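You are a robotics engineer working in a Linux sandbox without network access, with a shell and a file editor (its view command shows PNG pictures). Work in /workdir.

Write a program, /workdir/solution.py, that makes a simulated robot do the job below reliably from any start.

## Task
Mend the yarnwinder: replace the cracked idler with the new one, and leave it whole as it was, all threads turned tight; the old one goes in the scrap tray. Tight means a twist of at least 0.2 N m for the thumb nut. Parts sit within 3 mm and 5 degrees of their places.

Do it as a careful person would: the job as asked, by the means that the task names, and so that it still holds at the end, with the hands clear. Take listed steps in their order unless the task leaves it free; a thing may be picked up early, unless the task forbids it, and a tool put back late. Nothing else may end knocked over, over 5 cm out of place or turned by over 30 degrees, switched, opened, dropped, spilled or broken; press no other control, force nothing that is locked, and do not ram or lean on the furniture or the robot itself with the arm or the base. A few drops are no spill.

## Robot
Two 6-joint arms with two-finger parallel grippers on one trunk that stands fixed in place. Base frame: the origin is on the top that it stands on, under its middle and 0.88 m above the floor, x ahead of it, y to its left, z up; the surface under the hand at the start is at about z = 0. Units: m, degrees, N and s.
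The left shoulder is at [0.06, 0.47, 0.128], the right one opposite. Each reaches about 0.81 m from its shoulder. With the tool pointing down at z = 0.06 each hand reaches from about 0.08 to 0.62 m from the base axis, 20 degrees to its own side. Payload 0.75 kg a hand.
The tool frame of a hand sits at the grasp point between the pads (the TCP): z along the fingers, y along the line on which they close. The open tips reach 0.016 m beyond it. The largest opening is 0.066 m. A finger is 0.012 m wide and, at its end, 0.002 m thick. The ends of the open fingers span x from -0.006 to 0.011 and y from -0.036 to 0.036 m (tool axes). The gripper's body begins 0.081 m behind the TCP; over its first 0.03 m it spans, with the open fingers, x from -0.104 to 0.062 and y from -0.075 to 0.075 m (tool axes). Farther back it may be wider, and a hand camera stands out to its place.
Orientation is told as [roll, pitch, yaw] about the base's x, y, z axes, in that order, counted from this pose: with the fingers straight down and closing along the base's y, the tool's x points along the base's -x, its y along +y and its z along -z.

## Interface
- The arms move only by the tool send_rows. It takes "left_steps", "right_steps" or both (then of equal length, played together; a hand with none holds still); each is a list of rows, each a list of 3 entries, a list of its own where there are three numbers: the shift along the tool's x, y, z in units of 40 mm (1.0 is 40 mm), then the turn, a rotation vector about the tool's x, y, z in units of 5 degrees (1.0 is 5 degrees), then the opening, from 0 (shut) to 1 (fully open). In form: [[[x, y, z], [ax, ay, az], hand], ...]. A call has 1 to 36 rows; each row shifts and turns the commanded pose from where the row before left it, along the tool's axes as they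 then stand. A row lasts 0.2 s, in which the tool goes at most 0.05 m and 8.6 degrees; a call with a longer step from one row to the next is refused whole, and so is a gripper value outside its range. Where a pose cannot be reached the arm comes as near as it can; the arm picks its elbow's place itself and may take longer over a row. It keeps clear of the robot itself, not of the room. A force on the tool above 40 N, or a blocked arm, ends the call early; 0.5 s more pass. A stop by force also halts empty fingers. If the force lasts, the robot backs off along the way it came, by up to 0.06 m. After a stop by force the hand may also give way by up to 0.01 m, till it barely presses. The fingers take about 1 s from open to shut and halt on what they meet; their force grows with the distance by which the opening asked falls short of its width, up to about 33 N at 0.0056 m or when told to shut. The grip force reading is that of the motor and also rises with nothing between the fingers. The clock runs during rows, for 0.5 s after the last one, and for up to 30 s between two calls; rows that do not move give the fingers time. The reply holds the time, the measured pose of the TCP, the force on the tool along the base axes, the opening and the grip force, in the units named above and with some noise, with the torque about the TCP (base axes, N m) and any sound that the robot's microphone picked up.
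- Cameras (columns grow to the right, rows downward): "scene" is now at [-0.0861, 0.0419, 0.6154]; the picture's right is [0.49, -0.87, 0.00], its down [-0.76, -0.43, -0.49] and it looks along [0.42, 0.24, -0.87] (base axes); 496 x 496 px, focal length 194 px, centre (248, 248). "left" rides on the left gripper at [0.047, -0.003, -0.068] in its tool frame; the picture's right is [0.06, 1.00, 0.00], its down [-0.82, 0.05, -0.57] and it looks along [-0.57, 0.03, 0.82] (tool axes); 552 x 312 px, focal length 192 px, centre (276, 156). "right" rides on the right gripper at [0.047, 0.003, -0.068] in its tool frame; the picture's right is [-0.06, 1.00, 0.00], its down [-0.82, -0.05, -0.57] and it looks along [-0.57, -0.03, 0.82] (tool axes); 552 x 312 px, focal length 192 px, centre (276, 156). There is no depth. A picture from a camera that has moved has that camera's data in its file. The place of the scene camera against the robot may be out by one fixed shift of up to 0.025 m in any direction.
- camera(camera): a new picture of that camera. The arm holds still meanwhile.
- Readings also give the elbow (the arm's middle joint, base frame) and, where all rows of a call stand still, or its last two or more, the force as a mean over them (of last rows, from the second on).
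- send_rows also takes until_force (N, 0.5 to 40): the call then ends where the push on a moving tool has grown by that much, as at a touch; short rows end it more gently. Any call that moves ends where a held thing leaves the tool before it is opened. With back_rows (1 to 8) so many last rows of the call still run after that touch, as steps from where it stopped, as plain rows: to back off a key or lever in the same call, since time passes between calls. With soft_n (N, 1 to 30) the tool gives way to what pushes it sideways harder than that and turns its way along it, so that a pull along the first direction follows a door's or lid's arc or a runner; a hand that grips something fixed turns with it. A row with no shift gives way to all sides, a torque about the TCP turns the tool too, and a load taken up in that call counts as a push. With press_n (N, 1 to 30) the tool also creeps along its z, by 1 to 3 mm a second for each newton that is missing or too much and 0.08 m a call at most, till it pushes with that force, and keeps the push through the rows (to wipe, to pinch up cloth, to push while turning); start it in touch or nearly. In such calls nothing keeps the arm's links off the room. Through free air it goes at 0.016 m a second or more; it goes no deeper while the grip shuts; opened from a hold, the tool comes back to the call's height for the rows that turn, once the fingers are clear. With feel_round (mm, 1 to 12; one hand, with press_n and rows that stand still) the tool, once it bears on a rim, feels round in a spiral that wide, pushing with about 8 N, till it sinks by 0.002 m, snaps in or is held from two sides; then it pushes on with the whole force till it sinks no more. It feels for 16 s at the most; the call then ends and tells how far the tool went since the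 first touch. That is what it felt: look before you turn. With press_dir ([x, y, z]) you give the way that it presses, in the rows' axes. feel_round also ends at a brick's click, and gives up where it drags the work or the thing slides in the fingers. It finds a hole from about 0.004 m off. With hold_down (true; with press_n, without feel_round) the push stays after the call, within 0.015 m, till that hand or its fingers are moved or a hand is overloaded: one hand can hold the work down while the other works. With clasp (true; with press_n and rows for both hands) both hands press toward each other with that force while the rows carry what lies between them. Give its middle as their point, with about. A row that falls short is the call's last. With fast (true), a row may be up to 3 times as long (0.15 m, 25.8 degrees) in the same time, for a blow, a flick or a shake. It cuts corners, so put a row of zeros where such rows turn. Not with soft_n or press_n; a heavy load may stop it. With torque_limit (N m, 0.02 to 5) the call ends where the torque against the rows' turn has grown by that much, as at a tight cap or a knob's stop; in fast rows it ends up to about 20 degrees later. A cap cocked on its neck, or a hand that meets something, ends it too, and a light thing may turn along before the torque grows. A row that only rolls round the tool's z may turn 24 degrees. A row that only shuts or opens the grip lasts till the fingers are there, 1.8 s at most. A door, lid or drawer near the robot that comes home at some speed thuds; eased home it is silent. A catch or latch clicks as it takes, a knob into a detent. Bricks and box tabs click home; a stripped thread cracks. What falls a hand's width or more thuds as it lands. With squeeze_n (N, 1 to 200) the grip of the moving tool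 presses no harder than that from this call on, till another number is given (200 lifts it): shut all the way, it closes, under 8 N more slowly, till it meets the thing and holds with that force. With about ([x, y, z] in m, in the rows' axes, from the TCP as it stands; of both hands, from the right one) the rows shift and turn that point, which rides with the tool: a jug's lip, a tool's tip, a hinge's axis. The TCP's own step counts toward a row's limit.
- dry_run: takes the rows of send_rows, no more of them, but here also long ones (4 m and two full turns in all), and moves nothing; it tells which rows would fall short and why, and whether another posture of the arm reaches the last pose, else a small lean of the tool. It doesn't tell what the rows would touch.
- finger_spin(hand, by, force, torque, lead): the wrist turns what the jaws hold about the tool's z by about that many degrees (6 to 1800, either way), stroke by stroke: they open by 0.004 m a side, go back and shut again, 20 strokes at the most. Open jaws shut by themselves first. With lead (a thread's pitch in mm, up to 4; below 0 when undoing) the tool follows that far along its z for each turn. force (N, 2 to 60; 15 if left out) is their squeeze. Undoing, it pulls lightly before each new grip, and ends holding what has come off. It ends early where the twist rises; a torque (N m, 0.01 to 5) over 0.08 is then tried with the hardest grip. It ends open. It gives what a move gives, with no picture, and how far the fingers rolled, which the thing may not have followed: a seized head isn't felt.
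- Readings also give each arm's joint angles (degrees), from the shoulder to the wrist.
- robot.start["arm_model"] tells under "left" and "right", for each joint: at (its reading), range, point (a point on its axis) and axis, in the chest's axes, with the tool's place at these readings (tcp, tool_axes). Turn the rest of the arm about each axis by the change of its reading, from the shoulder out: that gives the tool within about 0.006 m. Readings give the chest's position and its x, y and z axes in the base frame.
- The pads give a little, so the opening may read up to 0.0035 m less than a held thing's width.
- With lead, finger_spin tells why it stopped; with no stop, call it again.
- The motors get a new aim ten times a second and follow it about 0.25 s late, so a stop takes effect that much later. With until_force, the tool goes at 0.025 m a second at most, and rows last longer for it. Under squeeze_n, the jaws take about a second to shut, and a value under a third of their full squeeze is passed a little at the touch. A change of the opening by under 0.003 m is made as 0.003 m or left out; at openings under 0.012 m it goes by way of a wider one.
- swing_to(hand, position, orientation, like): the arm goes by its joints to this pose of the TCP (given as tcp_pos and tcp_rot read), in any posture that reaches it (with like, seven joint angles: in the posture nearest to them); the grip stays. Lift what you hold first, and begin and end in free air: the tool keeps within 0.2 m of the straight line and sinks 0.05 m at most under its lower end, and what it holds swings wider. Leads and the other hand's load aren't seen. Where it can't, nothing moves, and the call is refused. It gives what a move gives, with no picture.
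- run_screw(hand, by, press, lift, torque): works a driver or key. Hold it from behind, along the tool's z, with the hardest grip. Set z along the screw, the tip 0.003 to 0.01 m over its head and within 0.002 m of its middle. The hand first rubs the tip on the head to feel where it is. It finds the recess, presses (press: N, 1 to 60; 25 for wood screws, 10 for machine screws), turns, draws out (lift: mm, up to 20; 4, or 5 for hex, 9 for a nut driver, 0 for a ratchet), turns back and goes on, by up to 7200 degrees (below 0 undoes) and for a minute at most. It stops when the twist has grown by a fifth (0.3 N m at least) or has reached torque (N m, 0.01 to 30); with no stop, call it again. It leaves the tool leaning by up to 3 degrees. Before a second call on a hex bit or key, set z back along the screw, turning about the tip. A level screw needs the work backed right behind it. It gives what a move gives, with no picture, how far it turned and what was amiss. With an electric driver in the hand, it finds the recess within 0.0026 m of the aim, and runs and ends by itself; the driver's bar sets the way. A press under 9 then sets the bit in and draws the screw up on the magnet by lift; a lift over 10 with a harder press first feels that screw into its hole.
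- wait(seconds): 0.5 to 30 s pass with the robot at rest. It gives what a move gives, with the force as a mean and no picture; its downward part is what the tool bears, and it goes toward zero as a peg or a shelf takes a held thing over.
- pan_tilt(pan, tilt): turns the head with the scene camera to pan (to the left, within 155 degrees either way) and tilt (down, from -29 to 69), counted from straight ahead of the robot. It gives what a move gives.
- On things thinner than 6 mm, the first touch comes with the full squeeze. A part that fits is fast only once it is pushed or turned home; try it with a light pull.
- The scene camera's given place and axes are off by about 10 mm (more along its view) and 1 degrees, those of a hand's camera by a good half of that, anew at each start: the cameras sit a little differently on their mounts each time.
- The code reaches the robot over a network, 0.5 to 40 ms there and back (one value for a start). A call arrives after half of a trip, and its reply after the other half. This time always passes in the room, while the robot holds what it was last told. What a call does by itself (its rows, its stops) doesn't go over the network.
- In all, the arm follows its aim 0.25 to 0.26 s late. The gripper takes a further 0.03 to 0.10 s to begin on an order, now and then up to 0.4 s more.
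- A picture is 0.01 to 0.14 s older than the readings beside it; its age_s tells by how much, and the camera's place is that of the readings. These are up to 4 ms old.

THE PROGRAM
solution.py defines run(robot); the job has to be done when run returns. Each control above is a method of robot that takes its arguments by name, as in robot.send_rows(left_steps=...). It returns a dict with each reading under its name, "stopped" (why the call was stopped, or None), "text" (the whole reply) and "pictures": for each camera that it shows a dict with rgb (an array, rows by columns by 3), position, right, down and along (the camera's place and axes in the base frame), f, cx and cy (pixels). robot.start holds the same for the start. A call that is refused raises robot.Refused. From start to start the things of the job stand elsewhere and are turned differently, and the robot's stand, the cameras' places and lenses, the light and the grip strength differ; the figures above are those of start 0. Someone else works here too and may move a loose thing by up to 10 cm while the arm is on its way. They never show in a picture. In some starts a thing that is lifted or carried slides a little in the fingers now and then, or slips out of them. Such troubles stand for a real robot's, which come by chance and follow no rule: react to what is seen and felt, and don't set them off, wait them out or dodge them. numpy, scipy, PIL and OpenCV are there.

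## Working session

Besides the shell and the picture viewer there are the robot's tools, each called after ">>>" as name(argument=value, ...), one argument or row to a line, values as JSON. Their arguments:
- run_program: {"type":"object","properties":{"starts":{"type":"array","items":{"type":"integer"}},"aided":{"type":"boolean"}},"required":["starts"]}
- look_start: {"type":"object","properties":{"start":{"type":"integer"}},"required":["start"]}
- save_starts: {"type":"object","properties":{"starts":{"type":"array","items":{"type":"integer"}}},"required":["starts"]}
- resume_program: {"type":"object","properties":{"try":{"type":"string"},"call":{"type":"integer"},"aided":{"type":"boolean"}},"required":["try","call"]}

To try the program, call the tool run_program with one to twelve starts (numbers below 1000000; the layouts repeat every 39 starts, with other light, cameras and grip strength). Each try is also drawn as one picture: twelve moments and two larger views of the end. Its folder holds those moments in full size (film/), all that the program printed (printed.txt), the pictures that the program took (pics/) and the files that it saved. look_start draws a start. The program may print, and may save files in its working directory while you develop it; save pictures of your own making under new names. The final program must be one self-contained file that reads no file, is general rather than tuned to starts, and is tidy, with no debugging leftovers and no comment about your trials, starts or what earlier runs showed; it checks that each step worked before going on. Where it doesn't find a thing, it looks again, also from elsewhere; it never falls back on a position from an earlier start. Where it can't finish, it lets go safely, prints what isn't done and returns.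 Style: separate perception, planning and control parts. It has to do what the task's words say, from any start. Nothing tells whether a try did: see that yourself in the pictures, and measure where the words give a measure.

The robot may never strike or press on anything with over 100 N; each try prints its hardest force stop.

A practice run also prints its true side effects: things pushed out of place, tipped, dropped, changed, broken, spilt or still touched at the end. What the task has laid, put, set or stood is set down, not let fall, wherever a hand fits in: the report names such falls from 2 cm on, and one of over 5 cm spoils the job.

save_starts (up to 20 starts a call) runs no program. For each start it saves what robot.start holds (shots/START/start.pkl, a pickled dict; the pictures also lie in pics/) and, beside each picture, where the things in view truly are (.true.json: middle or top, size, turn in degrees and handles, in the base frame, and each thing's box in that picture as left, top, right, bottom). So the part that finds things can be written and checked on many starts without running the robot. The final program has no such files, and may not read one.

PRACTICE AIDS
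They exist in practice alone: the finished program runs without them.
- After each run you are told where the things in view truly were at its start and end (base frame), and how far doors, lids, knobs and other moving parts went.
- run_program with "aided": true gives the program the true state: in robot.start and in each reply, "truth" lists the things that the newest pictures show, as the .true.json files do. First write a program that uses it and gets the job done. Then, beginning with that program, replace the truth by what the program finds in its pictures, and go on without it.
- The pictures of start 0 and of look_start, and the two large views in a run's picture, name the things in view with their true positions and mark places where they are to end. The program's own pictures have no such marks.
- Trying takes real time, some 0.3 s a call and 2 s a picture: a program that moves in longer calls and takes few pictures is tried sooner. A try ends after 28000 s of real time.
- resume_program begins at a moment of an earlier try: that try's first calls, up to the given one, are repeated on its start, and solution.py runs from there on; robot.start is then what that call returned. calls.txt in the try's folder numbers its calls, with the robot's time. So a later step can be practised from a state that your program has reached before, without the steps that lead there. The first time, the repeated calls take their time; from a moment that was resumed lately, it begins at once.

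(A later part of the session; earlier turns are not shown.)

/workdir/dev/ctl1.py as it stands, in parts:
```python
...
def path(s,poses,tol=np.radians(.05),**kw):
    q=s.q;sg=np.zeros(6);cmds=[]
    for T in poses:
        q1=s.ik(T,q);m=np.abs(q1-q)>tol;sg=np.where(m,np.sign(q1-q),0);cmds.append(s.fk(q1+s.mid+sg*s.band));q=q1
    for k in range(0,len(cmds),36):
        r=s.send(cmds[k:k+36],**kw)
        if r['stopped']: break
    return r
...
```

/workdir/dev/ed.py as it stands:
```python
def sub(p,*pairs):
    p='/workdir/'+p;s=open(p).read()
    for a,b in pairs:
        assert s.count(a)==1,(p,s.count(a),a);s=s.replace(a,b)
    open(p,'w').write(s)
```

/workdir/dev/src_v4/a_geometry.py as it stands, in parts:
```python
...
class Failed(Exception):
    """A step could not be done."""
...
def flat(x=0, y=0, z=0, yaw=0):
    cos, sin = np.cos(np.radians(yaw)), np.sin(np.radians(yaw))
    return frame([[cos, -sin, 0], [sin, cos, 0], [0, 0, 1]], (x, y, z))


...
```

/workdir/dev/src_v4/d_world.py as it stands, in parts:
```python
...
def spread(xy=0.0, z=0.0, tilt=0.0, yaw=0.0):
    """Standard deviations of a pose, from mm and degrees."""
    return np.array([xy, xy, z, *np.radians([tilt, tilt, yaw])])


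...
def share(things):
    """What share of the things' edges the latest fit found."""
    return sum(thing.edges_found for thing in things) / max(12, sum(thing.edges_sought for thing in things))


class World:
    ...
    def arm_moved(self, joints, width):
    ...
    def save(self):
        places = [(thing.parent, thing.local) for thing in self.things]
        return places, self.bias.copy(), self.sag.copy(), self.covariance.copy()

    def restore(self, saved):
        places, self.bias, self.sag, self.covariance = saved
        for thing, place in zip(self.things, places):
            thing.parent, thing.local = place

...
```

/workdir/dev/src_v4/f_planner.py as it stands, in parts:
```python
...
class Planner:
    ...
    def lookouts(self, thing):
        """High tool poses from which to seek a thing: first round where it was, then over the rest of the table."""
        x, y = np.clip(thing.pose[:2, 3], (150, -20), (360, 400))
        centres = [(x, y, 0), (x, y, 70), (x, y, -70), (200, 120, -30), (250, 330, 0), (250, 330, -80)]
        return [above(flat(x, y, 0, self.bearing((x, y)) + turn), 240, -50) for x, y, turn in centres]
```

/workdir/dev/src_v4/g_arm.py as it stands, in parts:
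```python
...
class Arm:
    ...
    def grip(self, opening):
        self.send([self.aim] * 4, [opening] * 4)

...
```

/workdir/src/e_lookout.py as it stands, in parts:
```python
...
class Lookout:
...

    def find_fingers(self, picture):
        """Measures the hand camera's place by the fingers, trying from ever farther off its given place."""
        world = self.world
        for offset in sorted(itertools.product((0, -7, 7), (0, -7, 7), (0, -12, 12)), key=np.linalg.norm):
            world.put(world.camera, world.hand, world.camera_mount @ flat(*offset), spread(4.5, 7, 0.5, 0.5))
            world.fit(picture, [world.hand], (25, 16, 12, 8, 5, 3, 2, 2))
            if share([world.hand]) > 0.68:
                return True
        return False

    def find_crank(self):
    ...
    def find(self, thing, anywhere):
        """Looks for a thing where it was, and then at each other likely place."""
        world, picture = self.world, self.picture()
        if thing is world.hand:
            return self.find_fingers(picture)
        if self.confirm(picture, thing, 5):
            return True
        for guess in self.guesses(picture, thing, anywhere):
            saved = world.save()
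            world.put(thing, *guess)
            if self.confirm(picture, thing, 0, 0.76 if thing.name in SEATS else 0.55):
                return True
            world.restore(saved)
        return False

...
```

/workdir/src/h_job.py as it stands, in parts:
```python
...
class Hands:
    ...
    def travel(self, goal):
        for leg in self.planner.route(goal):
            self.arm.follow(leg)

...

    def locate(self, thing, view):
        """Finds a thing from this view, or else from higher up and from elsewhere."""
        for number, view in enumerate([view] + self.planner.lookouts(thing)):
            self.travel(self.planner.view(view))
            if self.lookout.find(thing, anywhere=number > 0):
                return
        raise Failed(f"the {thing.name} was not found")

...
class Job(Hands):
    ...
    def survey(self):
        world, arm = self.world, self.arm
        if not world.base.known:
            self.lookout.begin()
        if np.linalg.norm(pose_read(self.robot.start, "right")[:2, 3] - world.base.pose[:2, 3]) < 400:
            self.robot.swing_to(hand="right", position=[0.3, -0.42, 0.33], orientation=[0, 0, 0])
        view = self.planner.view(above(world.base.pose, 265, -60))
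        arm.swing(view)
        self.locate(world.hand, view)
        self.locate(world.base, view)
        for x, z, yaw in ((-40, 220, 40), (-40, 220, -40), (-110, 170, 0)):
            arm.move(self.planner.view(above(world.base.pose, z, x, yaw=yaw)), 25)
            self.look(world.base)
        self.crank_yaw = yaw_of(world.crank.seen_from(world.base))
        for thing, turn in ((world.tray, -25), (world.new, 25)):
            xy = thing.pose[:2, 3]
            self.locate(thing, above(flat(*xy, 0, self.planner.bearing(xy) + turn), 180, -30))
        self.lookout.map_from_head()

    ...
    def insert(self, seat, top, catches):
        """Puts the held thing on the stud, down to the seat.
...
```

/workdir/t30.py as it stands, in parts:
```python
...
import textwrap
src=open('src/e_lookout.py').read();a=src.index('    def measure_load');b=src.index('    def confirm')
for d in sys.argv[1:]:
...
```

```bash
cd /workdir && cat src/f_planner.py src/b_models.py; cat t34.py; cat t7.py
```

```text
# ======================================================================================================
# Planning
# ======================================================================================================

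def gripper_boxes(width):
    """Corners of boxes round the gripper, in the frame of the place under its TCP."""
    half = width / 2
    boxes = [((-20, 20), (-75, 75), 75), ((-65, -30), (-25, 25), 62), ((0, 60), (-40, 40), 95),
             ((60, 104), (-40, 40), 95)]
    for side in (-1, 1):
        boxes += [(xs, (side * half, side * (half + thick)), z)
                  for xs, thick, z in (((-10, 10), 9, -17), ((-16, 21), 21, 0), ((-28, 27), 28, 28))]
    return [np.array(list(itertools.product(xs, ys, [z]))) for xs, ys, z in boxes]


def grown(heights, cells):
    """A height map with all things on it wider by so many cells, or narrower below 0."""
    disc = cv2.getStructuringElement(cv2.MORPH_ELLIPSE, (2 * abs(cells) + 1,) * 2)
    return cv2.dilate(heights, disc) if cells > 0 else cv2.erode(heights, disc)


class Planner:
    """Chooses places and ways for the hand. A stand is a row of x, y and yaw."""

    TURN_LIMIT = 125        # of the hand against the arm
    HEADROOM, LEAN = 14, 22
    ARM, WRIST = 588, 72    # from shoulder to wrist at most; the wrist's height over the shoulder with the TCP at z = 0

    def __init__(self, world, table):
        self.world, self.table, self.shoulder = world, table, world.chain.points[0, :2]
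        self.knocks = []        # tool poses at which the arm was stopped

    def bearing(self, xy):
        off = np.asarray(xy) - self.shoulder
        return np.degrees(np.arctan2(off[..., 1], off[..., 0]))

    def turn(self, place):
        return wrapped(yaw_of(place) - self.bearing(place[:2, 3]))

    def span(self, z):
        """How far from the shoulder the hand gets, pointing down at this height."""
        return np.sqrt(self.ARM ** 2 - (z + self.WRIST) ** 2)

    def ceiling(self, xy):
        """How high the hand gets over these points."""
        return np.sqrt(np.maximum(self.ARM ** 2 - ((xy - self.shoulder) ** 2).sum(-1), 0)) - self.WRIST

    def underside(self, width, lean):
        world, solids = self.world, gripper_boxes(width)
        for thing in world.parts(world.held):
            solids += [carried(FINGERS_DOWN @ thing.seen_from(world.hand), solid.corners) for solid in thing.solids]
        image = plan_view([carried(leant(lean), corners) for corners in solids], np.array([-150, -150]), (61, 61), -1)
        rows, columns = np.nonzero(np.isfinite(image))
        return np.c_[Table.STEP * columns - 150, Table.STEP * rows - 150, image[rows, columns]]

    def floors(self, stands, width, lean, margins, without=None):
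        """For each margin and stand, the TCP's height at which the hand or its load would come that near a thing."""
        heights, points = self.table.image(self.world, without), self.underside(width, lean)
        spots = (stands[:, :1] + 1j * stands[:, 1:2]
                 + np.exp(1j * np.radians(stands[:, 2:])) * (points[:, 0] + 1j * points[:, 1]))
        cells = ((np.stack([spots.real, spots.imag], -1) - Table.ORIGIN) / Table.STEP).round().astype(int)
        columns, rows = np.moveaxis(np.clip(cells, 0, Table.SIZE - 1), -1, 0)
        return np.array([(grown(heights, margin // Table.STEP)[rows, columns] - points[:, 2]).max(1)
                         for margin in margins])

    def room(self, stands, z, without=None, width=FULL_OPENING, lean=0):
        """How far, from -10 to 40 mm, the open hand and its load keep from other things with the TCP at this height."""
        z = max(z, -self.underside(width, lean)[:, 2].min())
        return 5 * (self.floors(stands, width, lean, range(-10, 36, 5), without) <= z + 4).sum(0) - 10

    def route(self, goal):
        """Tool poses that lead to the goal in three legs: up, across and down. A load is kept as low as is safe."""
        start = self.world.hand.pose
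        ends = np.array([[*tool[:3, 3], self.turn(place_under(tool))] for tool in (start, goal)])
        if np.linalg.norm(ends[1, :2] - ends[0, :2]) < 8 and abs(ends[1, 3] - ends[0, 3]) < 5:
            return [line_between(start, goal, 12)]
        count = int(max(np.linalg.norm(ends[1, :2] - ends[0, :2]) / 15, abs(ends[1, 3] - ends[0, 3]) / 4)) + 2
        x, y, z, turn = np.linspace(*ends, count).T
        stands = np.c_[x, y, turn + self.bearing(np.c_[x, y])]
        floors = np.maximum(*[self.floors(stands, self.world.width, lean_of(tool), [15])[0]
                              for tool in (start, goal)]) + self.HEADROOM
        z = np.maximum(floors, z.min() if self.world.held else max(z.max(), floors.max()))
        z = np.minimum(np.maximum.accumulate(z), np.maximum.accumulate(z[::-1])[::-1])
        z = np.minimum(z, np.maximum(floors, self.ceiling(np.c_[x, y])))
        leans = np.linspace(lean_of(start), lean_of(goal), count)
        way = [above(flat(x, y, 0, yaw), height, lean=lean) for (x, y, yaw), height, lean in zip(stands, z, leans)]
        across = [pose for here, there in zip(way, way[1:]) for pose in line_between(here, there, 22)]
        up, down = line_between(start, way[0], 12), line_between(way[-1], goal, 12)
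        legs = [up, across] if len(up) > 1 else [up + across]
        return legs + [down] if len(down) > 1 else legs[:-1] + [legs[-1] + down]

    def stands_at(self, centres):
        """Stands over the centres, with the hand turned every way that the arm allows."""
        turns = np.arange(-105, 106, 15)
        return np.c_[np.repeat(centres, len(turns), 0), (self.bearing(centres)[:, None] + turns).ravel()]

    def swing_needed(self, stands):
        now = self.turn(place_under(self.world.hand.pose))
        return np.abs(wrapped(stands[:, 2] - self.bearing(stands[:, :2])) - now)

    def knocks_at(self, stand, lean):
        """How often the hand has met something when it stood about so."""
        tool = above(flat(stand[0], stand[1], 0, stand[2]), 0, lean=lean)
        return sum(np.linalg.norm((knock - tool)[:2, 3]) < 30 and np.linalg.norm(step_between(knock, tool)[3:]) < 0.35
                   for knock in self.knocks)

    def approach(self, thing):
        """The yaw and lean at which the hand best comes down on a round thing, and the room that it has there.

        Both fingers should be at one height. The hand leans only where it finds no room upright. Near the
        pedestal it has to stay in line with the arm, and nearer still to lean away as well.
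        """
        stands, options = self.stands_at(thing.pose[None, :2, 3]), []
        distance = np.linalg.norm(stands[0, :2] - self.shoulder)
        slant = np.abs([flat(yaw=yaw)[:3, 1] @ thing.pose[:3, 2] for yaw in stands[:, 2]])
        turns = np.abs(wrapped(stands[:, 2] - self.bearing(stands[:, :2])))
        for lean in (self.LEAN,) if distance < 160 else (0, self.LEAN, -self.LEAN):
            room = self.room(stands, thing.pose[2, 3] + thing.grip.z, thing, thing.grip.opening * FULL_OPENING, lean)
            cramp = np.maximum(np.minimum(150 + turns, 198) - lean * np.cos(np.radians(turns)) - distance, 0)
            knocks = np.array([self.knocks_at(stand, lean) for stand in stands])
            merit = room + 40 * (room > 0) - 42 * (lean != 0) - 60 * (slant + knocks) - 4 * cramp
            options += zip(merit - self.swing_needed(stands) / 20, stands[:, 2], itertools.repeat(lean), room)
        return max(options)[1:]

    def free_spot(self):
        """A place on the bare table for the held thing, handy to the winder but clear of its tall parts.

        The new idler is also kept away from the tray, where the works are to stand.
        """
        world, centres = self.world, grid(np.arange(100, 421, 15), np.arange(-100, 451, 15))
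        x, y, _ = carried(inverse(world.base.pose), np.c_[centres, np.zeros(len(centres))]).T
        reach = np.linalg.norm(centres - self.shoulder, axis=1)
        fit = (np.hypot(np.maximum(np.abs(x) - 120, 0), y) > 115) & (reach > 200) & (reach < 520)
        stands = self.stands_at(centres[fit & (np.linalg.norm(centres, axis=1) > 160)])
        room = np.minimum(self.room(stands, 0), self.room(stands, 0, lean=lean_of(inverse(world.held.local))))
        if room.max() < 15:
            raise Failed("there is no free spot on the table")
        way = np.linalg.norm(stands[:, :2] - world.hand.pose[:2, 3], axis=1)
        near_tray = np.maximum(200 - np.linalg.norm(stands[:, :2] - world.tray.pose[:2, 3], axis=1), 0)
        cost = way / 15 + self.swing_needed(stands) / 20 + (world.held is world.new) * near_tray / 3
        x, y, yaw = stands[np.argmax(np.where(room < 15, -np.inf, room - cost))]
        return flat(x, y, 0, yaw)

    def leeway(self, stance):
        """The room that the upright hand has round the new idler while the works stand so on the tray."""
        world = self.world
        with world.supposing(world.cover, world.tray, stance):
            _, lean, room = self.approach(world.new)
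        return 0 if lean else room

    def stance(self):
        """How the works can stand on the tray, in its frame: the drive shaft in a corner, both wheels on the rim."""
        world = self.world
        grasp = above(flat(), world.cover.grip.z, world.cover.grip.x)

        def merit(option):
            tool = world.tray.pose @ option @ grasp
            with world.supposing(world.cover, world.hand, inverse(grasp)):
                room = self.room(np.array([[*tool[:2, 3], yaw_of(place_under(tool))]]), tool[2, 3], world.tray)[0]
            turn = self.turn(world.tray.pose @ option)
            swing = abs(turn) + abs(turn - self.turn(world.base.pose))
            return min(room, 25) + 25 * (room > 0) + 1.5 * np.clip(self.leeway(option), 0, 20) - swing / 20

        options = [flat(yaw=half) @ flat(-36, -23.5 * side, -1.5, 20.5 * side) @ flat(-DRIVE_X)
                   for half in (0, 180) for side in (-1, 1)]
        options = [option for option in options if abs(self.turn(world.tray.pose @ option)) < self.TURN_LIMIT]
        return max(options, key=merit)

    def view(self, tool):
        """The tool pose moved clear of all things, within reach, and aside where the held works would hide the view."""
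        sides = [tool @ flat(y=side * self.world.laden * (40 + tool[2, 3] / 2)) for side in (-1, 1)]
        tool = min(sides, key=lambda pose: np.linalg.norm((pose - self.world.hand.pose)[:2, 3])
                   + 5 * max(np.linalg.norm(pose[:2, 3] - self.shoulder), 500))
        stand = np.array([[*tool[:2, 3], yaw_of(place_under(tool))]])
        z = max(tool[2, 3], self.floors(stand, self.world.width, lean_of(tool), [15])[0, 0] + self.HEADROOM)
        off = tool[:2, 3] - self.shoulder
        return frame(tool[:3, :3], (*(self.shoulder + off * min(1, self.span(z) / np.linalg.norm(off))), z))

    def lookouts(self, thing):
        """High tool poses from which to seek a thing: first round where it was, then over the rest of the table."""
        x, y = np.clip(thing.pose[:2, 3], (150, -20), (360, 400))
        centres = [(x, y, 0), (x, y, 70), (x, y, -70), (200, 120, -30), (250, 330, 0), (250, 330, -80)]
        return [above(flat(x, y, 0, self.bearing((x, y)) + turn), 240, -50) for x, y, turn in centres]


# ======================================================================================================
# Perception: shapes and colours of the things
# ======================================================================================================

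PAINTS = {
    "any": (128, 128, 128), "table": (95, 165, 152), "base": (64, 100, 118), "base side": (46, 84, 96),
    "cover": (163, 174, 145), "cover side": (126, 143, 116), "cone": (146, 164, 147), "red": (160, 68, 66),
    "red side": (96, 45, 40), "knob": (150, 145, 100), "brass": (100, 84, 32), "black": (34, 42, 38),
    "hole": (62, 68, 54), "white": (195, 216, 201), "brown": (82, 69, 49), "yellow": (172, 173, 116),
    "tray": (108, 51, 49), "brass side": (92, 92, 44),
}
SCATTER = {"brass": (1.4, 2.5, 1.6), "brass side": (2, 2, 1.8)}     # where a paint varies more than most
PAINT = {name: index for index, name in enumerate(PAINTS)}


class Hull:
    """A convex solid. Its lines, pairs of end points, are the edges to look for in a picture."""

    rough = 0.15            # how far its edges may lie off the true ones

    def __init__(self, corners, side, top=None, lines=()):
        self.corners, self.lines = np.array(corners, float), np.array(lines, float).reshape(-1, 2, 3)
        self.planes = np.unique(ConvexHull(self.corners).equations.round(6), axis=0)
        self.side, self.top = PAINT[side], PAINT[top or side]

    def hit(self, eye, rays):
        slope = rays @ self.planes[:, :3].T
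        depth = -(self.planes[:, :3] @ eye + self.planes[:, 3]) / np.where(slope == 0, 1e-12, slope)
        entry = np.where(slope < 0, depth, -np.inf)
        near, far = entry.max(1), np.where(slope >= 0, depth, np.inf).min(1)
        paint = np.where(self.planes[entry.argmax(1), 2] > 0.7, self.top, self.side)
        return np.where((near < far) & (near > 0), near, np.inf), paint

    def edges(self, eye, spacing):
        """Points on the edges, each with its tangent."""
        return np.vstack([np.zeros((0, 6))] + [points_along(start, end, spacing) for start, end in self.lines])


class Round:
    """An upright cylinder or cone frustum. edges names those to look for: foot, top and sides."""

    def __init__(self, x, heights, radii, side, top=None, edges="foot top sides", rough=Hull.rough):
        self.rough = rough
        self.x, self.heights, self.radii = x, np.array(heights, float), np.ones(2) * radii
        self.side, self.top, self.sought = PAINT[side], PAINT[top or side], edges.split()
        self.taper = (self.radii[1] - self.radii[0]) / (self.heights[1] - self.heights[0])
        self.corners = np.vstack([self.rim(end, 12)[:, :3] for end in (0, 1)])

    def rim(self, end, count):
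        angles = np.arange(count) * 2 * np.pi / count
        cos, sin, radius = np.cos(angles), np.sin(angles), self.radii[end]
        return np.c_[self.x + radius * cos, radius * sin, np.full(count, self.heights[end]), -sin, cos, 0 * cos]

    def hit(self, eye, rays):
        off, radius = eye[:2] - (self.x, 0), self.radii[0] + self.taper * (eye[2] - self.heights[0])
        a = (rays[:, :2] ** 2).sum(1) - (self.taper * rays[:, 2]) ** 2
        b = rays[:, :2] @ off - radius * self.taper * rays[:, 2]
        end = int(eye[2] > self.heights[1])
        with np.errstate(all="ignore"):
            wall = (-b - np.sqrt(b * b - a * (off @ off - radius ** 2))) / a
            z = eye[2] + wall * rays[:, 2]
            wall = np.where((wall > 0) & (z >= self.heights[0]) & (z <= self.heights[1]), wall, np.inf)
            cap = (self.heights[end] - eye[2]) / rays[:, 2]
            inside = np.linalg.norm(off + cap[:, None] * rays[:, :2], axis=1) < self.radii[end]
            cap = np.where(inside & (cap > 0), cap, np.inf)
        return np.minimum(wall, cap), np.where(cap < wall, self.top, self.side)

    def edges(self, eye, spacing):
        """Points on the rims and on the outline as seen from eye, each with its tangent."""
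        found = [self.rim(end, max(12, int(2 * np.pi * self.radii[end] / spacing)))
                 for end, name in enumerate(("foot", "top")) if name in self.sought]
        off, radius = eye[:2] - (self.x, 0), self.radii[0] + self.taper * (eye[2] - self.heights[0])
        if "sides" in self.sought and np.linalg.norm(off) > abs(radius):
            for angle in np.arctan2(off[1], off[0]) + np.array([-1, 1]) * np.arccos(radius / np.linalg.norm(off)):
                ends = np.c_[self.x + self.radii * np.cos(angle), self.radii * np.sin(angle), self.heights]
                found.append(points_along(*ends, spacing))
        return np.vstack([np.zeros((0, 6))] + found)


class Squashed:
    """A soft solid, pressed narrower along y."""

    def __init__(self, solid, factor):
        self.solid, self.scale, self.rough = solid, np.array([1, factor, 1]), solid.rough
        self.corners = solid.corners * self.scale

    def hit(self, eye, rays):
        return self.solid.hit(eye / self.scale, rays / self.scale)

    def edges(self, eye, spacing):
        return self.solid.edges(eye / self.scale, spacing) * np.tile(self.scale, 2)


def points_along(start, end, spacing):
    count = max(1, int(np.linalg.norm(end - start) / spacing))
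    return np.c_[start + np.outer((np.arange(count) + 0.5) / count, end - start), np.tile(end - start, (count, 1))]


def box(xs, ys, zs, side, top=None, lines=None):
    corners = list(itertools.product(xs, ys, zs))
    if lines is None:
        lines = [(corners[k], corners[k | bit]) for k in range(8) for bit in (1, 2, 4) if not k & bit]
    return Hull(corners, side, top, lines)


def spot(x, z, radius, paint):
    """A round patch or hole in a level face."""
    return Round(x, (z, z + 0.05), radius, paint, edges="top")


def idler_shape(tyre, hub):
    return [Round(0, (0, 1.1), (26, 27), tyre, edges=""), Round(0, (1.1, 14), 27, tyre),
            Round(0, (14, 15.5), (27, 25), tyre, edges=""), spot(0, 15.5, 18.5, hub), spot(0, 15.55, 5.6, "hole")]


def tray_shape():
    solids = [box((-45, 45), (-32, 32), (0, TRAY_FLOOR), "tray", lines=())]
    for yaw in (0, 90, 180, 270):
        foot, rim, half = (36, 37.5, 48) if yaw % 180 else (49.4, 49.9, 35.5)
        faces = [(foot, 0), (rim, 28)]
        corners = [(x - inward, y, z) for x, z in faces for inward in (0, 4) for y in (-half, half)]
        lines = [((x, 10 - half, z), (x, half - 10, z)) for x, z in faces]
        solids.append(Hull(carried(flat(yaw=yaw), corners), "tray", lines=carried(flat(yaw=yaw), lines)))
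    return solids


def finger_shape(width):
    """Both fingers in the tool's frame, at this opening."""
    blade = np.array([(6.2, -0.1, 16.85), (-3.5, -0.1, 16.85), (-26.9, 6.4, -47), (6.2, 2.2, 16.85),
                      (15.5, 22.8, -30), (-3.5, 2.2, 16.85), (-26.9, 25, -47), (15.5, 5, -30), (14, 7, -60),
                      (14, 25, -60)])
    knuckle = np.array([(x, y, z) for x, z in ((14, -28), (24, -41), (28, -50), (26, -60), (8, -60)) for y in (5, 24)])
    rail = np.array(list(itertools.product((-20, 20), (0, 75 - width / 2), (-81, -60))))
    solids = []
    for side in (-1, 1):
        corners, *others = [(part + (1.8, width / 2, 0)) * (1, side, 1) for part in (blade, knuckle, rail)]
        solids.append(Hull(corners, "black", lines=corners[[(0, 1), (1, 2), (3, 4)], :]))
        solids += [Hull(part, "any") for part in others]
    return solids


DRIVE_X, SPINDLE_X = -55.4, 47.0    # the shafts, along the winder
BASE_TOP, IDLER_SEAT, STUD_TOP, COVER_FOOT, COVER_TOP = 24.0, 27.0, 66.5, 46.0, 55.0
SHAFT_FOOT, THREAD_TOP, STUD_SHOULDER, TRAY_FLOOR = 9.0, 62.3, 54.0, 4.0
SEATS = {"nut": THREAD_TOP, "old idler": IDLER_SEAT, "new idler": IDLER_SEAT}       # where they rest loose on the stud

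SHAPES = {
    "base": [box((-109.5, 130.5), (-48, 48), (0, BASE_TOP), "base side", "base"),
             box((-101.2, -90), (-27, 27), (BASE_TOP, 45.8), "base side", "base"),
             box((79.1, 90.5), (-27, 27), (BASE_TOP, 45.8), "base side", "base"),
             spot(DRIVE_X, BASE_TOP, 4.4, "black"), spot(SPINDLE_X, BASE_TOP, 4.4, "black"),
             Round(0, (BASE_TOP, 26.2), 9, "brass", edges="foot top"),
             Round(0, (26.2, STUD_SHOULDER), 4, "any", edges=""),
             Round(0, (STUD_SHOULDER, STUD_TOP), 3, "any", edges=""),
             Round(115, (BASE_TOP, 100), 2, "any", edges=""), Round(115, (100, 117), 8, "any", edges="")],
    "cover": [box((-101.5, 90.5), (-27, 27), (COVER_FOOT, COVER_TOP), "cover side", "cover"),
              spot(0, COVER_TOP, 5.7, "hole")],
    "crank": [Round(0, (SHAFT_FOOT, 27), 4, "any", edges=""), Round(0, (27, 43), 27, "any", edges=""),
              Round(0, (56, 86), 11, "red side", "red"), box((-55.5, 0), (-7, 7), (80, 86), "red side", "red"),
              Round(-47.5, (86, 115), 8.1, "knob", edges="sides")],
    "cone": [Round(0, (SHAFT_FOOT, 27), 4, "any", edges=""), Round(0, (27, 43), 19, "any", edges=""),
             Round(0, (57, 60), 24, "cone", edges="top"), Round(0, (60, 65), (24, 17.6), "cone", edges=""),
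             Round(0, (65, 136), (17.6, 14.55), "cone"), Round(0, (136, 140.5), (14.55, 12.3), "cone", edges="top")],
    "nut": [Round(0, (0, 3.6), 9, "any", edges=""), Round(0, (3.6, 13.5), 13.4, "brass side", "brass", rough=0.6),
            Round(0, (13.5, 13.55), 4.3, "any", edges="")],
    "old idler": idler_shape("brown", "yellow"),
    "new idler": idler_shape("black", "white"),
    "tray": tray_shape(),
}

PERIODS = {"tray": 180, "nut": 1, "cone": 1, "old idler": 1, "new idler": 1}    # degrees; 1 for what is round

FULL_OPENING = 66.0
Grip = namedtuple("Grip", "x z width opening weight")   # the TCP in the thing's frame, the held width, the opening, N
GRIPS = {"nut": Grip(0, 21, 26.5, 0.54, 0.5), "cover": Grip(-12.4, 61.5, 53, 1, 4.4), "crank": Grip(0, 88, 21, 0.6, 0),
         "old idler": Grip(1.6, 19.5, 50, 1, 0.4), "new idler": Grip(1.6, 19.5, 50, 1, 0.4)}


import sys,re,glob;sys.path.insert(0,'dev')
from drive import *
# when did bystanders move
JOB=('yarnwinder base','new idler','wheel cover','thumb nut','winder crank','winding cone','cracked idler','scrap tray','drive wheel','spindle wheel')
for run in sys.argv[1:]:
  for d in sorted(glob.glob(f'runs/{run}*')):
    if not glob.glob(d+'/log.pkl'): continue
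    L=logof(d[5:]);last={};steps=[(int(a),b) for a,b in re.findall(r'\[(\d+)\] STEP (\w+)',open(d+'/trace.txt').read())]
    for k,(n,a,r) in enumerate(L):
        if n not in('camera','start'): continue
        names=[t['name'] for t in r.get('truth') or [] if 'centre' in t]
        for name,t in truth(r).items():
            if name in JOB or names.count(name)>1 or 'button' in name: continue
            c=np.array(t['centre'])*1000
            if name in last and 1.5<np.linalg.norm(c-last[name][1])<25: print(d[5:],name,last[name][0],'->',k,(c-last[name][1]).round(),[s for s in steps if s[0]<k][-1])
            last[name]=(k,c)
import sys; sys.path.insert(0,'dev')
from fake import *
for k in map(int,sys.argv[1:]):
    os.makedirs(f'/tmp/fk{k}',exist_ok=True);os.chdir(f'/tmp/fk{k}')
    S=module();f=Fake(S,k);r=Rec(f);trace(S,r,'trace.txt');t0=time.time();S.run(r);print(k,f.result(),len(r.log),sum(n=='camera' for n,_,_ in r.log),round(time.time()-t0))
```

```bash
cd /workdir && cat src/c_pictures.py; cat dev/wrapper.py; cat dev/drive.py; cat dev/ed.py
```

```text
# ======================================================================================================
# Perception: pictures
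# ======================================================================================================

GAMMA = 2.2


def shade(rgb):
    """Two hue numbers and a brightness, each in units of its usual scatter on one paint."""
    log = np.log(np.asarray(rgb, np.float32) + 25)
    return np.stack([(log[..., 0] - log[..., 1]) / 0.17, (log[..., 2] - log[..., 1]) / 0.09, log.mean(-1) / 0.35], -1)


SHADES = shade(list(PAINTS.values()))
SCATTERS = np.array([SCATTER.get(name, (1, 1, 1)) for name in PAINTS])


def misfit(shades, paints):
    return (((shades - SHADES[paints]) / SCATTERS[paints]) ** 2).sum(-1) / 2


def bare(shades):
    """Where the shades are those of the table top."""
    return (np.abs(shades - SHADES[PAINT["table"]]) < (1.6, 2.2, 1.5)).all(-1)


class Picture:
    """A picture, with its colours balanced on the table top."""

    def __init__(self, shot, camera):
        self.camera, self.focal = camera, shot["f"]
        self.centre = np.array([shot["cx"], shot["cy"]]) - 0.5
        rgb = shot["rgb"].astype(np.float32)
        self.size = np.array(rgb.shape[1::-1])
        table = bare(shade(rgb))
        if table.mean() > 0.02:
            rgb *= (PAINTS["table"] / np.median(rgb[table], axis=0)).astype(np.float32)
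        self.light, self.shades = (rgb / 255) ** GAMMA, shade(rgb)      # shades are NaN where the hand hides the view

    def pixels(self, points):
        return self.focal * points[..., :2] / np.maximum(points[..., 2:], 1) + self.centre

    def rays(self, pixels):
        return np.c_[(pixels - self.centre) / self.focal, np.ones(len(pixels))]

    def shows(self, pixels, border=0):
        return ((pixels >= border) & (pixels <= self.size - 1 - border)).all(-1)

    def shades_at(self, pixels):
        columns, rows = np.moveaxis(np.clip(pixels.round().astype(int), 0, self.size - 1), -1, 0)
        return self.shades[rows, columns]

    def match(self, points, paints):
        """Scores each row of points by how well the picture has their paints; rare paints count for more."""
        if len(paints) > 300:
            points, paints = points[:, ::2], paints[::2]
        pixels = self.pixels(carried(inverse(self.camera.pose), points))
        scores = np.exp(-misfit(self.shades_at(pixels), paints))
        weights = 1 / np.sqrt(np.bincount(paints)[paints])
        return np.where(self.shows(pixels) & ~np.isnan(scores), scores, 0.2) @ weights / weights.sum()

    def find_edges(self, pixels, normals, paints, reach):
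        """Seeks along each normal the border between the two paints: how far off it is, and how sure."""
        steps = np.arange(-np.ceil(reach.max()) - 3, np.ceil(reach.max()) + 3.1, 0.5)
        lines, across = pixels[:, None] + steps[:, None] * normals[:, None], normals[:, None, ::-1] * (1, -1)
        profile = sum(cv2.remap(self.light, (lines + k * across).astype(np.float32), None, cv2.INTER_LINEAR,
                                borderMode=cv2.BORDER_REPLICATE) for k in (-1, 0, 1)) / 3
        near, far, steps = profile[:, 1:-9], profile[:, 9:-1], steps[5:-5]
        change = np.linalg.norm(far - near, axis=-1, keepdims=True) + 1e-6
        slopes = profile[:, 4:] - profile[:, :-4]
        before, here, after = [(slopes[:, k:k + len(steps)] * (far - near) / change).sum(-1) for k in (2, 3, 4)]

        near, far = 255 * near ** (1 / GAMMA), 255 * far ** (1 / GAMMA)
        contrast = np.maximum(np.linalg.norm(far - near, axis=-1) * here / change[..., 0], 0)
        near, far = shade(near), shade(far)
        match = 1 / (1 + misfit(near, paints[:, :1])) / (1 + misfit(far, paints[:, 1:]))
        expected = (SHADES[paints[:, 1]] - SHADES[paints[:, 0]])[:, None]
        sense = ((far - near) * expected).sum(-1) / (
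            np.linalg.norm(far - near, axis=-1) * np.linalg.norm(expected, axis=-1) + 1e-9)
        score = contrast / (contrast + 15) * match * sense * np.exp(-0.5 * (steps / reach[:, None]) ** 2)
        score *= (here >= before) & (here > after) & (sense > 0.3) & (np.abs(steps) <= reach[:, None] + 0.5)

        best = np.arange(len(pixels)), score.argmax(1)
        offset = steps[best[1]] + 0.25 * (before - after)[best] / np.minimum((before + after - 2 * here)[best], -1e-6)
        weight = (score[best] > 0.04) * np.minimum(1, 4 * match[best]) / (1 + (20 / (contrast[best] + 1e-6)) ** 2)
        return np.where(weight > 0, offset, 0), weight


def cast(bodies, rays):
    """Depth, paint and body index (-1: none) where each ray first meets the (pose, solids) bodies."""
    depth, paint, index = np.full(len(rays), np.inf), np.full(len(rays), PAINT["table"]), np.full(len(rays), -1)
    directions = rays / np.linalg.norm(rays, axis=1, keepdims=True)
    for number, (pose, solids) in enumerate(bodies):
        eye = inverse(pose)[:3, 3]
        for solid in solids:
            middle = solid.corners.mean(0)
            radius, middle = np.linalg.norm(solid.corners - middle, axis=1).max(), carried(pose, middle)
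            near = np.flatnonzero(middle @ middle - (directions @ middle) ** 2 < radius ** 2)
            if len(near):
                hits, paints = solid.hit(eye, rays[near] @ pose[:3, :3])
                first = hits < depth[near]
                depth[near[first]], paint[near[first]], index[near[first]] = hits[first], paints[first], number
    return depth, paint, index


def visible_edges(picture, bodies, sought):
    """Edge points of the sought bodies that show clearly: body index, point, normal, paint on either side,
    and the roughness in pixels."""
    index, samples = [], []
    for number in sought:
        pose, solids = bodies[number]
        spacing = np.clip(np.linalg.norm(pose[:3, 3]) / 60, 1.5, 5)
        for solid in solids:
            local = solid.edges(inverse(pose)[:3, 3], spacing)
            samples.append(np.c_[carried(pose, local[:, :3]), local[:, 3:] @ pose[:3, :3].T,
                                 np.full(len(local), solid.rough)])
            index += [number] * len(local)
    samples = np.vstack(samples)
    inside = (samples[:, 2] > 15) & picture.shows(picture.pixels(samples[:, :3]), 4)
    index, points, tangents = np.array(index)[inside], samples[inside, :3], samples[inside, 3:6]
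    rough = samples[inside, 6] * picture.focal / points[:, 2]
    normals = (tangents[:, :2] * points[:, 2:] - points[:, :2] * tangents[:, 2:])[:, ::-1] * (-1, 1)
    normals /= np.linalg.norm(normals, axis=1, keepdims=True) + 1e-12
    probes = np.vstack([picture.pixels(points) + side * normals for side in (0, -0.7, 0.7, -2.5, 2.5)])
    depth, paint, _ = [part.reshape(5, -1) for part in cast(bodies, picture.rays(probes))]
    clear = (depth[0] > points[:, 2] - 2) & (paint[1] != paint[2]) & (paint[1:3] == paint[3:5]).all(0)
    clear &= (paint[1:3] != PAINT["any"]).all(0)
    return index[clear], points[clear], normals[clear], paint[1:3].T[clear], rough[clear]


import sys; sys.path.insert(0,'/workdir/dev')
from drive import *
S=module()
@wrap
def run(robot):
    open('src.py','w').write(source());trace(S,robot,'trace.txt');S.run(robot)
"""dev harness: builds sol.py from src/, records calls, replays logs"""
import sys,glob,pickle,os,numpy as np
np.set_printoptions(precision=2,suppress=True,linewidth=200)
def source(): return ''.join(open(f).read() for f in sorted(glob.glob('/workdir/src/*.py')))
def module():
    import types
    m=types.ModuleType('sol');sys.modules['sol']=m;src=source();path=f'/tmp/sol_{os.getpid()}.py';open(path,'w').write(src);exec(compile(src,path,'exec'),m.__dict__);m.tilt_of=lambda p:np.degrees(np.arccos(np.clip(p[2,2],-1,1)));return m
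class Rec:
    def __init__(s,robot): s.r=robot; s.start=robot.start; s.Refused=robot.Refused; s.log=[('start',{},robot.start)]
    def __getattr__(s,n):
        f=getattr(s.r,n)
        def g(**kw):
            r=f(**kw); s.log.append((n,kw,r)); return r
        return g
    def save(s):
        for k in range(0,len(s.log),120): pickle.dump(s.log[k:k+120],open('log.pkl' if k==0 else f'log_{k:04d}.pkl','wb'))
def wrap(main):
    def run(robot):
        robot=Rec(robot)
        try: main(robot)
        finally: robot.save()
    return run
def logof(run): return sum([pickle.load(open(f,'rb')) for f in sorted(glob.glob(sorted(glob.glob(f'/workdir/runs/{run}*'))[0]+'/log*.pkl'))],[])
def truth(r): return {t['name']:t for t in r.get('truth') or [] if 'centre' in t}
def overlay(S,w,pic,scale=2):
    import cv2
    im=cv2.resize(np.clip(255*pic.light**(1/2.2),0,255).astype(np.uint8)[:,:,::-1],None,fx=scale,fy=scale,interpolation=cv2.INTER_CUBIC)
    things,bodies=w.scene(pic.camera);idx,P,n,pa,_=S.visible_edges(pic,bodies,range(len(things)));uv=pic.pixels(P)
    off,wt=pic.find_edges(uv,n,pa,np.full(len(uv),2.5))
    for u,o,k,nn in zip(uv,off,wt,n):
        a=((u+.5)*scale).astype(int);cv2.circle(im,(int(a[0]),int(a[1])),1,(255,0,255) if k<=.2 else (0,255,255) if abs(o)<.6 else (0,0,255),-1)
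    return np.ascontiguousarray(im[::-1,::-1]) if pic.camera is w.camera else im
def sheet(ims,cols,out='/workdir/v/a.png'):
    import cv2
    h=max(i.shape[0] for i in ims);wd=max(i.shape[1] for i in ims);ims=[cv2.copyMakeBorder(i,0,h-i.shape[0],0,wd-i.shape[1],0) for i in ims]
    while len(ims)%cols: ims.append(ims[0]*0)
    cv2.imwrite(out,np.vstack([np.hstack(ims[r:r+cols]) for r in range(0,len(ims),cols)]))
def assemble(S,w,W):
    w.put(w.base,None,W,S.spread(30,0.1,0.05,10));w.put(w.cover,w.base,np.eye(4),S.spread(.3,.1,.1,.3))
    w.put(w.crank,w.cover,S.flat(S.DRIVE_X),S.spread(.4,.2,.5,2));w.put(w.cone,w.cover,S.flat(S.SPINDLE_X),S.spread(.4,.2,.5))
    w.put(w.nut,w.base,S.flat(z=55),S.spread(.1,.2));w.put(w.old,w.base,S.flat(z=27),S.spread(.1))
def tpose(S,t,dx=0): return S.flat(*np.array(t['centre'][:2])*1000,0,t['yaw'])@S.flat(dx)

# ---- tracing of the job, checkpoints, replay
import time,io,copy
def tsum(robot):
    t={}
    for n,a,r in robot.log[-3:]: t.update(truth(r))
    return ' '.join(f"{k.split()[0][:3]}{k.split()[-1][:3]}{(1000*np.array(x['centre'])).round().astype(int).tolist()}y{x['yaw']:.0f}t{x['tilt']}".replace(', ',',') for k,x in t.items() if k in('yarnwinder base','new idler','wheel cover','thumb nut','winder crank','winding cone','cracked idler','scrap tray'))
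def fumble(S,robot,P,rng,chance):
    """practice only: opens the fingers in mid-carry, to exercise the recovery"""
    send=S.Arm.send;st=dict(held=None,left=None,done=set(),step=None)
    ps=S.Job.persist
    def persist(self,step): st['step']=step.__name__;return ps(self,step)
    S.Job.persist=persist
    def h(self,aims,openings=None):
        t=self.world.held
        if t is not st['held']:
            st['held']=t;st['left']=None
            if t and st['step'] not in st['done'] and rng.random()<chance.get(st['step'],0):
                st['left']=int(rng.integers(3,8) if t.name=='cover' else rng.integers(3,10) if rng.random()<.55 else rng.integers(10,28))
            if t: st['done'].add(st['step'])
        if st['left'] is None or openings: return send(self,aims,openings)
        if len(aims)<=st['left']: st['left']-=len(aims);return send(self,aims)
        n=st['left'];st['left']=None;aims=list(aims[:n+2]);o=min(1,(t.grip.width+12)/66)
        send(self,aims+[aims[-1]]*2,[0]*n+[o]*(len(aims)-n+2));where=t.pose[:3,3].round(),t.seen_from(self.world.base)[:3,3].round()
        try: send(self,[aims[-1]]*5,[0]*5)
        finally: P('FUMBLE',t.name,*where,tsum(robot))
    S.Arm.send=h
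def trace(S,robot,out):
    """logs estimates (and truth, if aided) to a file"""
    f=open(out,'w',buffering=1);T0=time.time()
    def P(*a): print(f'[{len(robot.log)-1}]',*a,file=f)
    def hook(cls,name,after):
        g=getattr(cls,name)
        def h(self,*a,**k):
            r=g(self,*a,**k);after(self,r,*a,**k);return r
        setattr(cls,name,h)
    v=lambda T:np.r_[T[:3,3],S.yaw_of(T),S.tilt_of(T)].round(1)
    cf=S.Lookout.confirm
    def confirm(self,pic,thing,slack,*least):
        w=self.world;b=thing.seen_from(w.hand);ag=[];A=w.agreement
        w.agreement=lambda *a:(ag.append(A(*a)),ag[-1])[1]
        try: r=cf(self,pic,thing,slack,*least)
        finally: del w.agreement
        d=S.step_between(b,thing.seen_from(w.hand));tcp=S.inverse(thing.pose)@w.hand.pose@S.FINGERS_DOWN
        P('  look',thing.name,'OK' if r else 'NO',' '.join(f'{t.name[:3]}{t.edges_found}/{t.edges_sought}' for t in w.parts(thing)+[w.hand]),'ag',np.round(ag,2),'d',(d*[1,1,1,57,57,57]).round(1)[[0,1,2,5]],'tcp',v(tcp),
          *([f'nut {w.nut.local[2,3]:.2f}'] if w.nut.parent is thing else []),*([f'crank {S.yaw_of(w.crank.local):.1f}'] if w.crank.rides_on(thing) else []))
        if S.KEEP is not None: S.KEEP.append((len(robot.log)-1,overlay(S,w,pic,1.4)))
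        return r
    S.Lookout.confirm=confirm;S.KEEP=None
    def ml(self,r,pic):
        w=self.world;t=w.held;P('  load',t.name,' '.join(f'{t.name[:3]}{t.edges_found}/{t.edges_sought}' for t in w.parts(t)),v(S.FINGERS_DOWN@t.local),'w',round(w.width,1))
    hook(S.Lookout,'measure_load',ml)
    def fo(self,r,poses,free=True):
        if not free:
            w=self.world;P('  push miss',self.miss(poses[-1])[:3].round(1),'held z',round(w.held.pose[2,3],1) if w.held else '')
    hook(S.Arm,'follow',fo)
    hook(S.Arm,'settle',lambda self,r,goal,within=.7:P('  settle',(self.miss(goal)*[1,1,1,57,57,57]).round(1),'droop',np.degrees(self.droop).round(1)))
    hook(S.Arm,'roll',lambda self,r,c,angles,o=None:len(angles) in (3,8) and P('  roll',angles[-1],'twist',self.twist,'lag',np.degrees(self.lag[5]).round(2),'w',round(self.width,1)))
    hook(S.Planner,'route',lambda self,r,goal:P('  route to',v(goal@S.FINGERS_DOWN),'z',*[round(p[2,3]) for p in sum(r,[])[::6]],'rows',*map(len,r)))
    hook(S.Hands,'face',lambda self,r,t:t.period==1 and t.parent is None and P('  face',t.name,*np.round(self.planner.approach(t)),'at',t.pose[:3,3].round()))
    ps=S.Job.persist
    def persist(self,step):
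        P('STEP',step.__name__,'clock',robot.log[-1][2].get('clock'),'real',round(time.time()-T0),tsum(robot))
        ck=dict(world=self.world,table=self.lookout.table,arm={k:x for k,x in self.arm.__dict__.items() if k not in('robot',)},job={k:x for k,x in self.__dict__.items() if k not in('robot','world','arm','lookout','planner')})
        pickle.dump(ck,open(f'ck_{step.__name__}_{len(robot.log)-1}.pkl','wb'))
        return ps(self,step)
    S.Job.persist=persist
    S.print=lambda *a:(P('PRINT',*a,tsum(robot)),print(f'[{len(robot.log)-1}]',*a))
    return P
def restore(S,robot,path):
    ck=pickle.load(open(path,'rb'));j=S.Job.__new__(S.Job);j.__dict__.update(ck['job']);j.robot=robot;j.world=ck['world']
    j.arm=S.Arm.__new__(S.Arm);j.arm.__dict__.update(ck['arm']);j.arm.robot=robot
    j.lookout=S.Lookout(robot,j.world);j.lookout.table=ck['table'];j.planner=S.Planner(j.world,j.lookout.table);return j
class Replay:
    class End(BaseException): pass
    class Refused(Exception): pass
    def __init__(s,log): s.all=log;s.start=log[0][2];s.k=0
    def __getattr__(s,n):
        def g(**kw):
            s.k+=1
            if s.k>=len(s.all) or s.all[s.k][0]!=n: raise s.End(f'replay ends at {s.k} ({n})')
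            return s.all[s.k][2]
        return g
def sub(p,*pairs):
    p='/workdir/'+p;s=open(p).read()
    for a,b in pairs:
        assert s.count(a)==1,(p,s.count(a),a);s=s.replace(a,b)
    open(p,'w').write(s)
```

```bash
cd /workdir && cp -r src dev/src_v5 && cat > /tmp/e1.py <<'EOF'
import sys;sys.path.insert(0,'/workdir/dev')
from ed import sub
sub('src/e_lookout.py',
('''    def find_fingers(self, picture):
        """Measures the hand camera's place by the fingers, trying from ever farther off its given place."""
        world = self.world
        for offset in sorted(itertools.product((0, -7, 7), (0, -7, 7), (0, -12, 12)), key=np.linalg.norm):
            world.put(world.camera, world.hand, world.camera_mount @ flat(*offset), spread(4.5, 7, 0.5, 0.5))
            world.fit(picture, [world.hand], (25, 16, 12, 8, 5, 3, 2, 2))
            if share([world.hand]) > 0.68:
                return True
        return False
''','''    def find_fingers(self, narrow, wide):
        """Measures the hand camera's place by the fingers in two (picture, opening) sights, which both have to fit."""
        world, best, to_beat = self.world, None, 0.55
        for offset in itertools.product((0, -7, 7), (0, -7, 7), (0, -12, 12)):
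            world.put(world.camera, world.hand, world.camera_mount @ flat(*offset), spread(4.5, 7, 0.5, 0.5))
            shares = []
            for (picture, width), reaches in ((narrow, (25, 16, 12, 8, 5, 3, 2, 2)), (wide, (3, 2, 2))):
                world.arm_moved(world.joints, width)
                world.fit(picture, [world.hand], reaches)
                shares.append(share([world.hand]))
            if min(shares) > to_beat:
                best, to_beat = world.save(), min(shares) + 0.05
        if best:
            world.restore(best)
        return best is not None
'''),
('''        if thing is world.hand:
            return self.find_fingers(picture)
''',''))
sub('src/h_job.py',
('''    def locate(self, thing, view):''','''    def calibrate(self, view):
        """Measures the hand camera's place, with this view behind the fingers or else with others."""
        for view in [view] + self.planner.lookouts(self.world.base):
            self.travel(self.planner.view(view))
            sights = []
            for opening in (0.54, 1):
                self.arm.grip(opening)
                sights.append((self.lookout.picture(), self.arm.width))
            if self.lookout.find_fingers(*sights):
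                return
        raise Failed("the hand's camera does not show the fingers")

    def locate(self, thing, view):'''),
("        self.locate(world.hand, view)\n","        self.calibrate(view)\n"))
EOF
python3 /tmp/e1.py && cat dev/fake.py | head -120; (OMP_NUM_THREADS=1 python3 t7.py 100 & OMP_NUM_THREADS=1 python3 t7.py 101; wait); nproc
```

```text
"""kinematic stand-in for the robot, to test the program's logic offline"""
from drive import *
import json,cv2
from scipy.spatial.transform import Rotation
class Fake:
    class Refused(Exception): pass
    def __init__(s,S,k,events=None):
        s.S=S;s.start=st=pickle.load(open(f'/workdir/shots/{k}/start.pkl','rb'));s.events=events or (lambda s:None);s.n=0
        t={x['name']:x for x in json.load(open(f'/workdir/shots/{k}/pics/000_scene.true.json'))['things'] if 'centre' in x}
        s.ch=S.Chain(st['arm_model']['left'],st['chest position']);s.w=w=S.World(s.ch,S.inverse(S.pose_read(st,'left'))@S.camera_pose(st['pictures']['left']),S.camera_pose(st['pictures']['scene']))
        s.q=s.ch.solve(S.pose_read(st,'left'),np.radians(st['left_joint angles'])[S.Chain.JOINTS]);s.width=65.9;w.arm_moved(s.q,s.width);s.aim=s.ch.pose(s.q)
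        S.Lookout(None,w).find_fingers(S.Picture(st['pictures']['left'],w.camera));s.rng=np.random.default_rng(k)
        w.bias=np.radians(s.rng.normal(size=6)*[.5,.5,.5,2,2,2]);w.sag*=0
        assemble(S,w,tpose(S,t['wheel cover'],5.5));w.put(w.tray,None,tpose(S,t['scrap tray']),S.spread());w.put(w.new,None,tpose(S,t['new idler']),S.spread())
        s.turning=None;s.twist=0;s.tight=0;s.clock=0;s.lost=False
    def reply(s,stopped=None):
        P=s.ch.pose(s.q);S=s.S
        return {'stopped':stopped,'text':'','clock':round(s.clock,1),'left_tcp_pos':list(P[:3,3]/1000),'left_tcp_rot':list(Rotation.from_matrix((P@S.FINGERS_DOWN)[:3,:3]).as_euler('xyz',degrees=True)),'left_joint angles':list(np.insert(np.degrees(s.q),2,0)),'left_width':s.width/1000,'left_torque':[0,0,s.twist]}
    def support(s,t):
        S,w=s.S,s.w;b=t.seen_from(w.base);y=t.seen_from(w.tray);r=np.linalg.norm(b[:2,3])
        if r<12:
            seat,top={'nut':(62.3,66.5),'cover':(0,20.5)}.get(t.name,(27,66.5))
            return (w.base,seat) if r<1.3 or b[2,3]<top-1 else (None,top)
        if t is w.cover: return None,-1.5
        if w.cover.parent is w.base and -100<b[0,3]<90 and abs(b[1,3])<26: return None,55
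        if -108<b[0,3]<130 and abs(b[1,3])<47: return None,24
        return (w.tray,4) if (np.abs(y[:2,3])<(25,12)).all() else (None,0)
    def row(s,o):
        S,w=s.S,s.w;tool,tw=s.ch.forward(s.q);give=np.radians([0,-1,-.3,0,0,0])+w.laden*4.4/137e3*tw.T@(0,0,1,tool[1,3],-tool[0,3],0)
        a=s.ch.solve(s.aim,s.q)-give;F=S.Arm.FRICTION;q=np.clip(s.q,a-F,a+F);old=w.hand.pose;t=w.held
        if t:
            z=s.support(t)[1];w.arm_moved(q,s.width);d=z-t.pose[2,3]
            if d>0: q=s.ch.solve(S.flat(z=d)@s.ch.pose(q),q)
        s.q=q;w.arm_moved(q,s.width);s.twist=.02;s.clock+=.2
        if s.turning is not None:
            d=S.wrapped(S.yaw_of(S.place_under(w.hand.pose))-S.yaw_of(S.place_under(old)));up=w.hand.pose[2,3]-s.z0
            if s.turning is w.crank: w.crank.local=w.crank.local@S.flat(yaw=d)
            else:
                z=w.nut.local[2,3]+d/360*1.25*.95-s.tight;s.tight=max(0,55-z);w.nut.local=S.flat(z=np.clip(z,55,62.3));s.twist=.1+s.tight/1.25*360*.015
                if up>2:
                    if z>62.25: w.nut.local=S.flat(z=62.3+up);w.attach(w.nut,w.hand,S.spread());s.turning=None
                    else: s.q=s.ch.solve(S.flat(z=2-up)@s.ch.pose(q),q);w.arm_moved(s.q,s.width)
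        if o>0:
            if t:
                p,z=s.support(t);fall=t.pose[2,3]-z
                if fall>2: print('   FAKE: fall',t.name,round(fall,1))
                P=S.flat(z=z)@S.levelled(t.pose);w.put(t,p,S.flat(z=z) if p is w.base else P if p is None else S.inverse(p.pose)@P,S.spread())
            s.turning=None;s.width=65.9*o
        elif not t and s.turning is None:
            s.width=0
            for t in (w.nut,w.cover,w.old,w.new,w.crank):
                m=S.step_between(S.above(t.pose,t.grip.z,t.grip.x),w.hand.pose)
                if np.abs(m[:3]).max()<8:
                    s.width=t.grip.width;s.z0=w.hand.pose[2,3]
                    if t is w.crank or t is w.nut and t.parent is w.base: s.turning=t
                    else:
                        if t.period==1 and t.parent is None: t.local=S.flat(*t.pose[:3,3],S.yaw_of(S.place_under(w.hand.pose)))
                        w.attach(t,w.hand,S.spread())
                    break
        w.arm_moved(s.q,s.width)
    def send_rows(s,left_steps):
        s.n+=1;s.events(s)
        assert len(left_steps)<=36
        for sh,tu,o in left_steps:
            sh,tu=np.array(sh)*40,np.array(tu)*5
            if np.linalg.norm(sh)>50 or np.linalg.norm(tu)>(24 if np.abs(np.r_[sh,tu[:2]]).max()<1e-6 else 8.6): raise s.Refused(f'step {sh} {tu}')
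            s.aim=s.S.nudged(s.aim,np.r_[sh,np.radians(tu)]);s.row(o)
        assert abs(s.q[5])<np.radians(170)
        return s.reply()
    def swing_to(s,hand,position,orientation,like=None):
        if hand=='left': s.aim=s.S.pose_read({'left_tcp_rot':orientation,'left_tcp_pos':position},'left');s.row(1)
        return s.reply()
    def camera(s,camera):
        S,w=s.S,s.w;shot=dict(s.start['pictures']['left']);H,W=shot['rgb'].shape[:2];px=S.grid(np.arange(W),np.arange(H))
        rays=np.c_[(px+.5-[shot['cx'],shot['cy']])/shot['f'],np.ones(len(px))];pa=S.cast(w.scene(w.camera)[1],rays)[1]
        im=np.array(list(S.PAINTS.values()),np.float32)[pa].reshape(H,W,3);im=cv2.GaussianBlur(im**2.2,(0,0),.7)**(1/2.2)
        shot['rgb']=np.clip(im+s.rng.normal(size=im.shape)*1.5,0,255).astype(np.uint8);return {'stopped':None,'pictures':{'left':shot}}
    def result(s):
        w=s.w;return ' '.join(f"{t.name}:{t.parent.name if t.parent else '-'}{t.local[2,3]:.0f}" for t in (w.nut,w.cover,w.old,w.new))+f' tight {s.tight/1.25*360*.015:.2f} crank {s.S.yaw_of(w.crank.local):.1f}'
2Traceback (most recent call last):
  File "/workdir/t7.py", line 5, in <module>
    S=module();f=Fake(S,k);r=Rec(f);trace(S,r,'trace.txt');t0=time.time();S.run(r);print(k,f.result(),len(r.log),sum(n=='camera' for n,_,_ in r.log),round(time.time()-t0))
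                 ~~~~^^^^^
  File "/workdir/dev/fake.py", line 12, in __init__
    S.Lookout(None,w).find_fingers(S.Picture(st['pictures']['left'],w.camera));s.rng=np.random.default_rng(k)
    ~~~~~~~~~~~~~~~~~~~~~~~~~~~~~~^^^^^^^^^^^^^^^^^^^^^^^^^^^^^^^^^^^^^^^^^^^^
TypeError: Lookout.find_fingers() missing 1 required positional argument: 'wide'
Traceback (most recent call last):
  File "/workdir/t7.py", line 5, in <module>
    S=module();f=Fake(S,k);r=Rec(f);trace(S,r,'trace.txt');t0=time.time();S.run(r);print(k,f.result(),len(r.log),sum(n=='camera' for n,_,_ in r.log),round(time.time()-t0))
                 ~~~~^^^^^
  File "/workdir/dev/fake.py", line 12, in __init__
    S.Lookout(None,w).find_fingers(S.Picture(st['pictures']['left'],w.camera));s.rng=np.random.default_rng(k)
    ~~~~~~~~~~~~~~~~~~~~~~~~~~~~~~^^^^^^^^^^^^^^^^^^^^^^^^^^^^^^^^^^^^^^^^^^^^
TypeError: Lookout.find_fingers() missing 1 required positional argument: 'wide'
```

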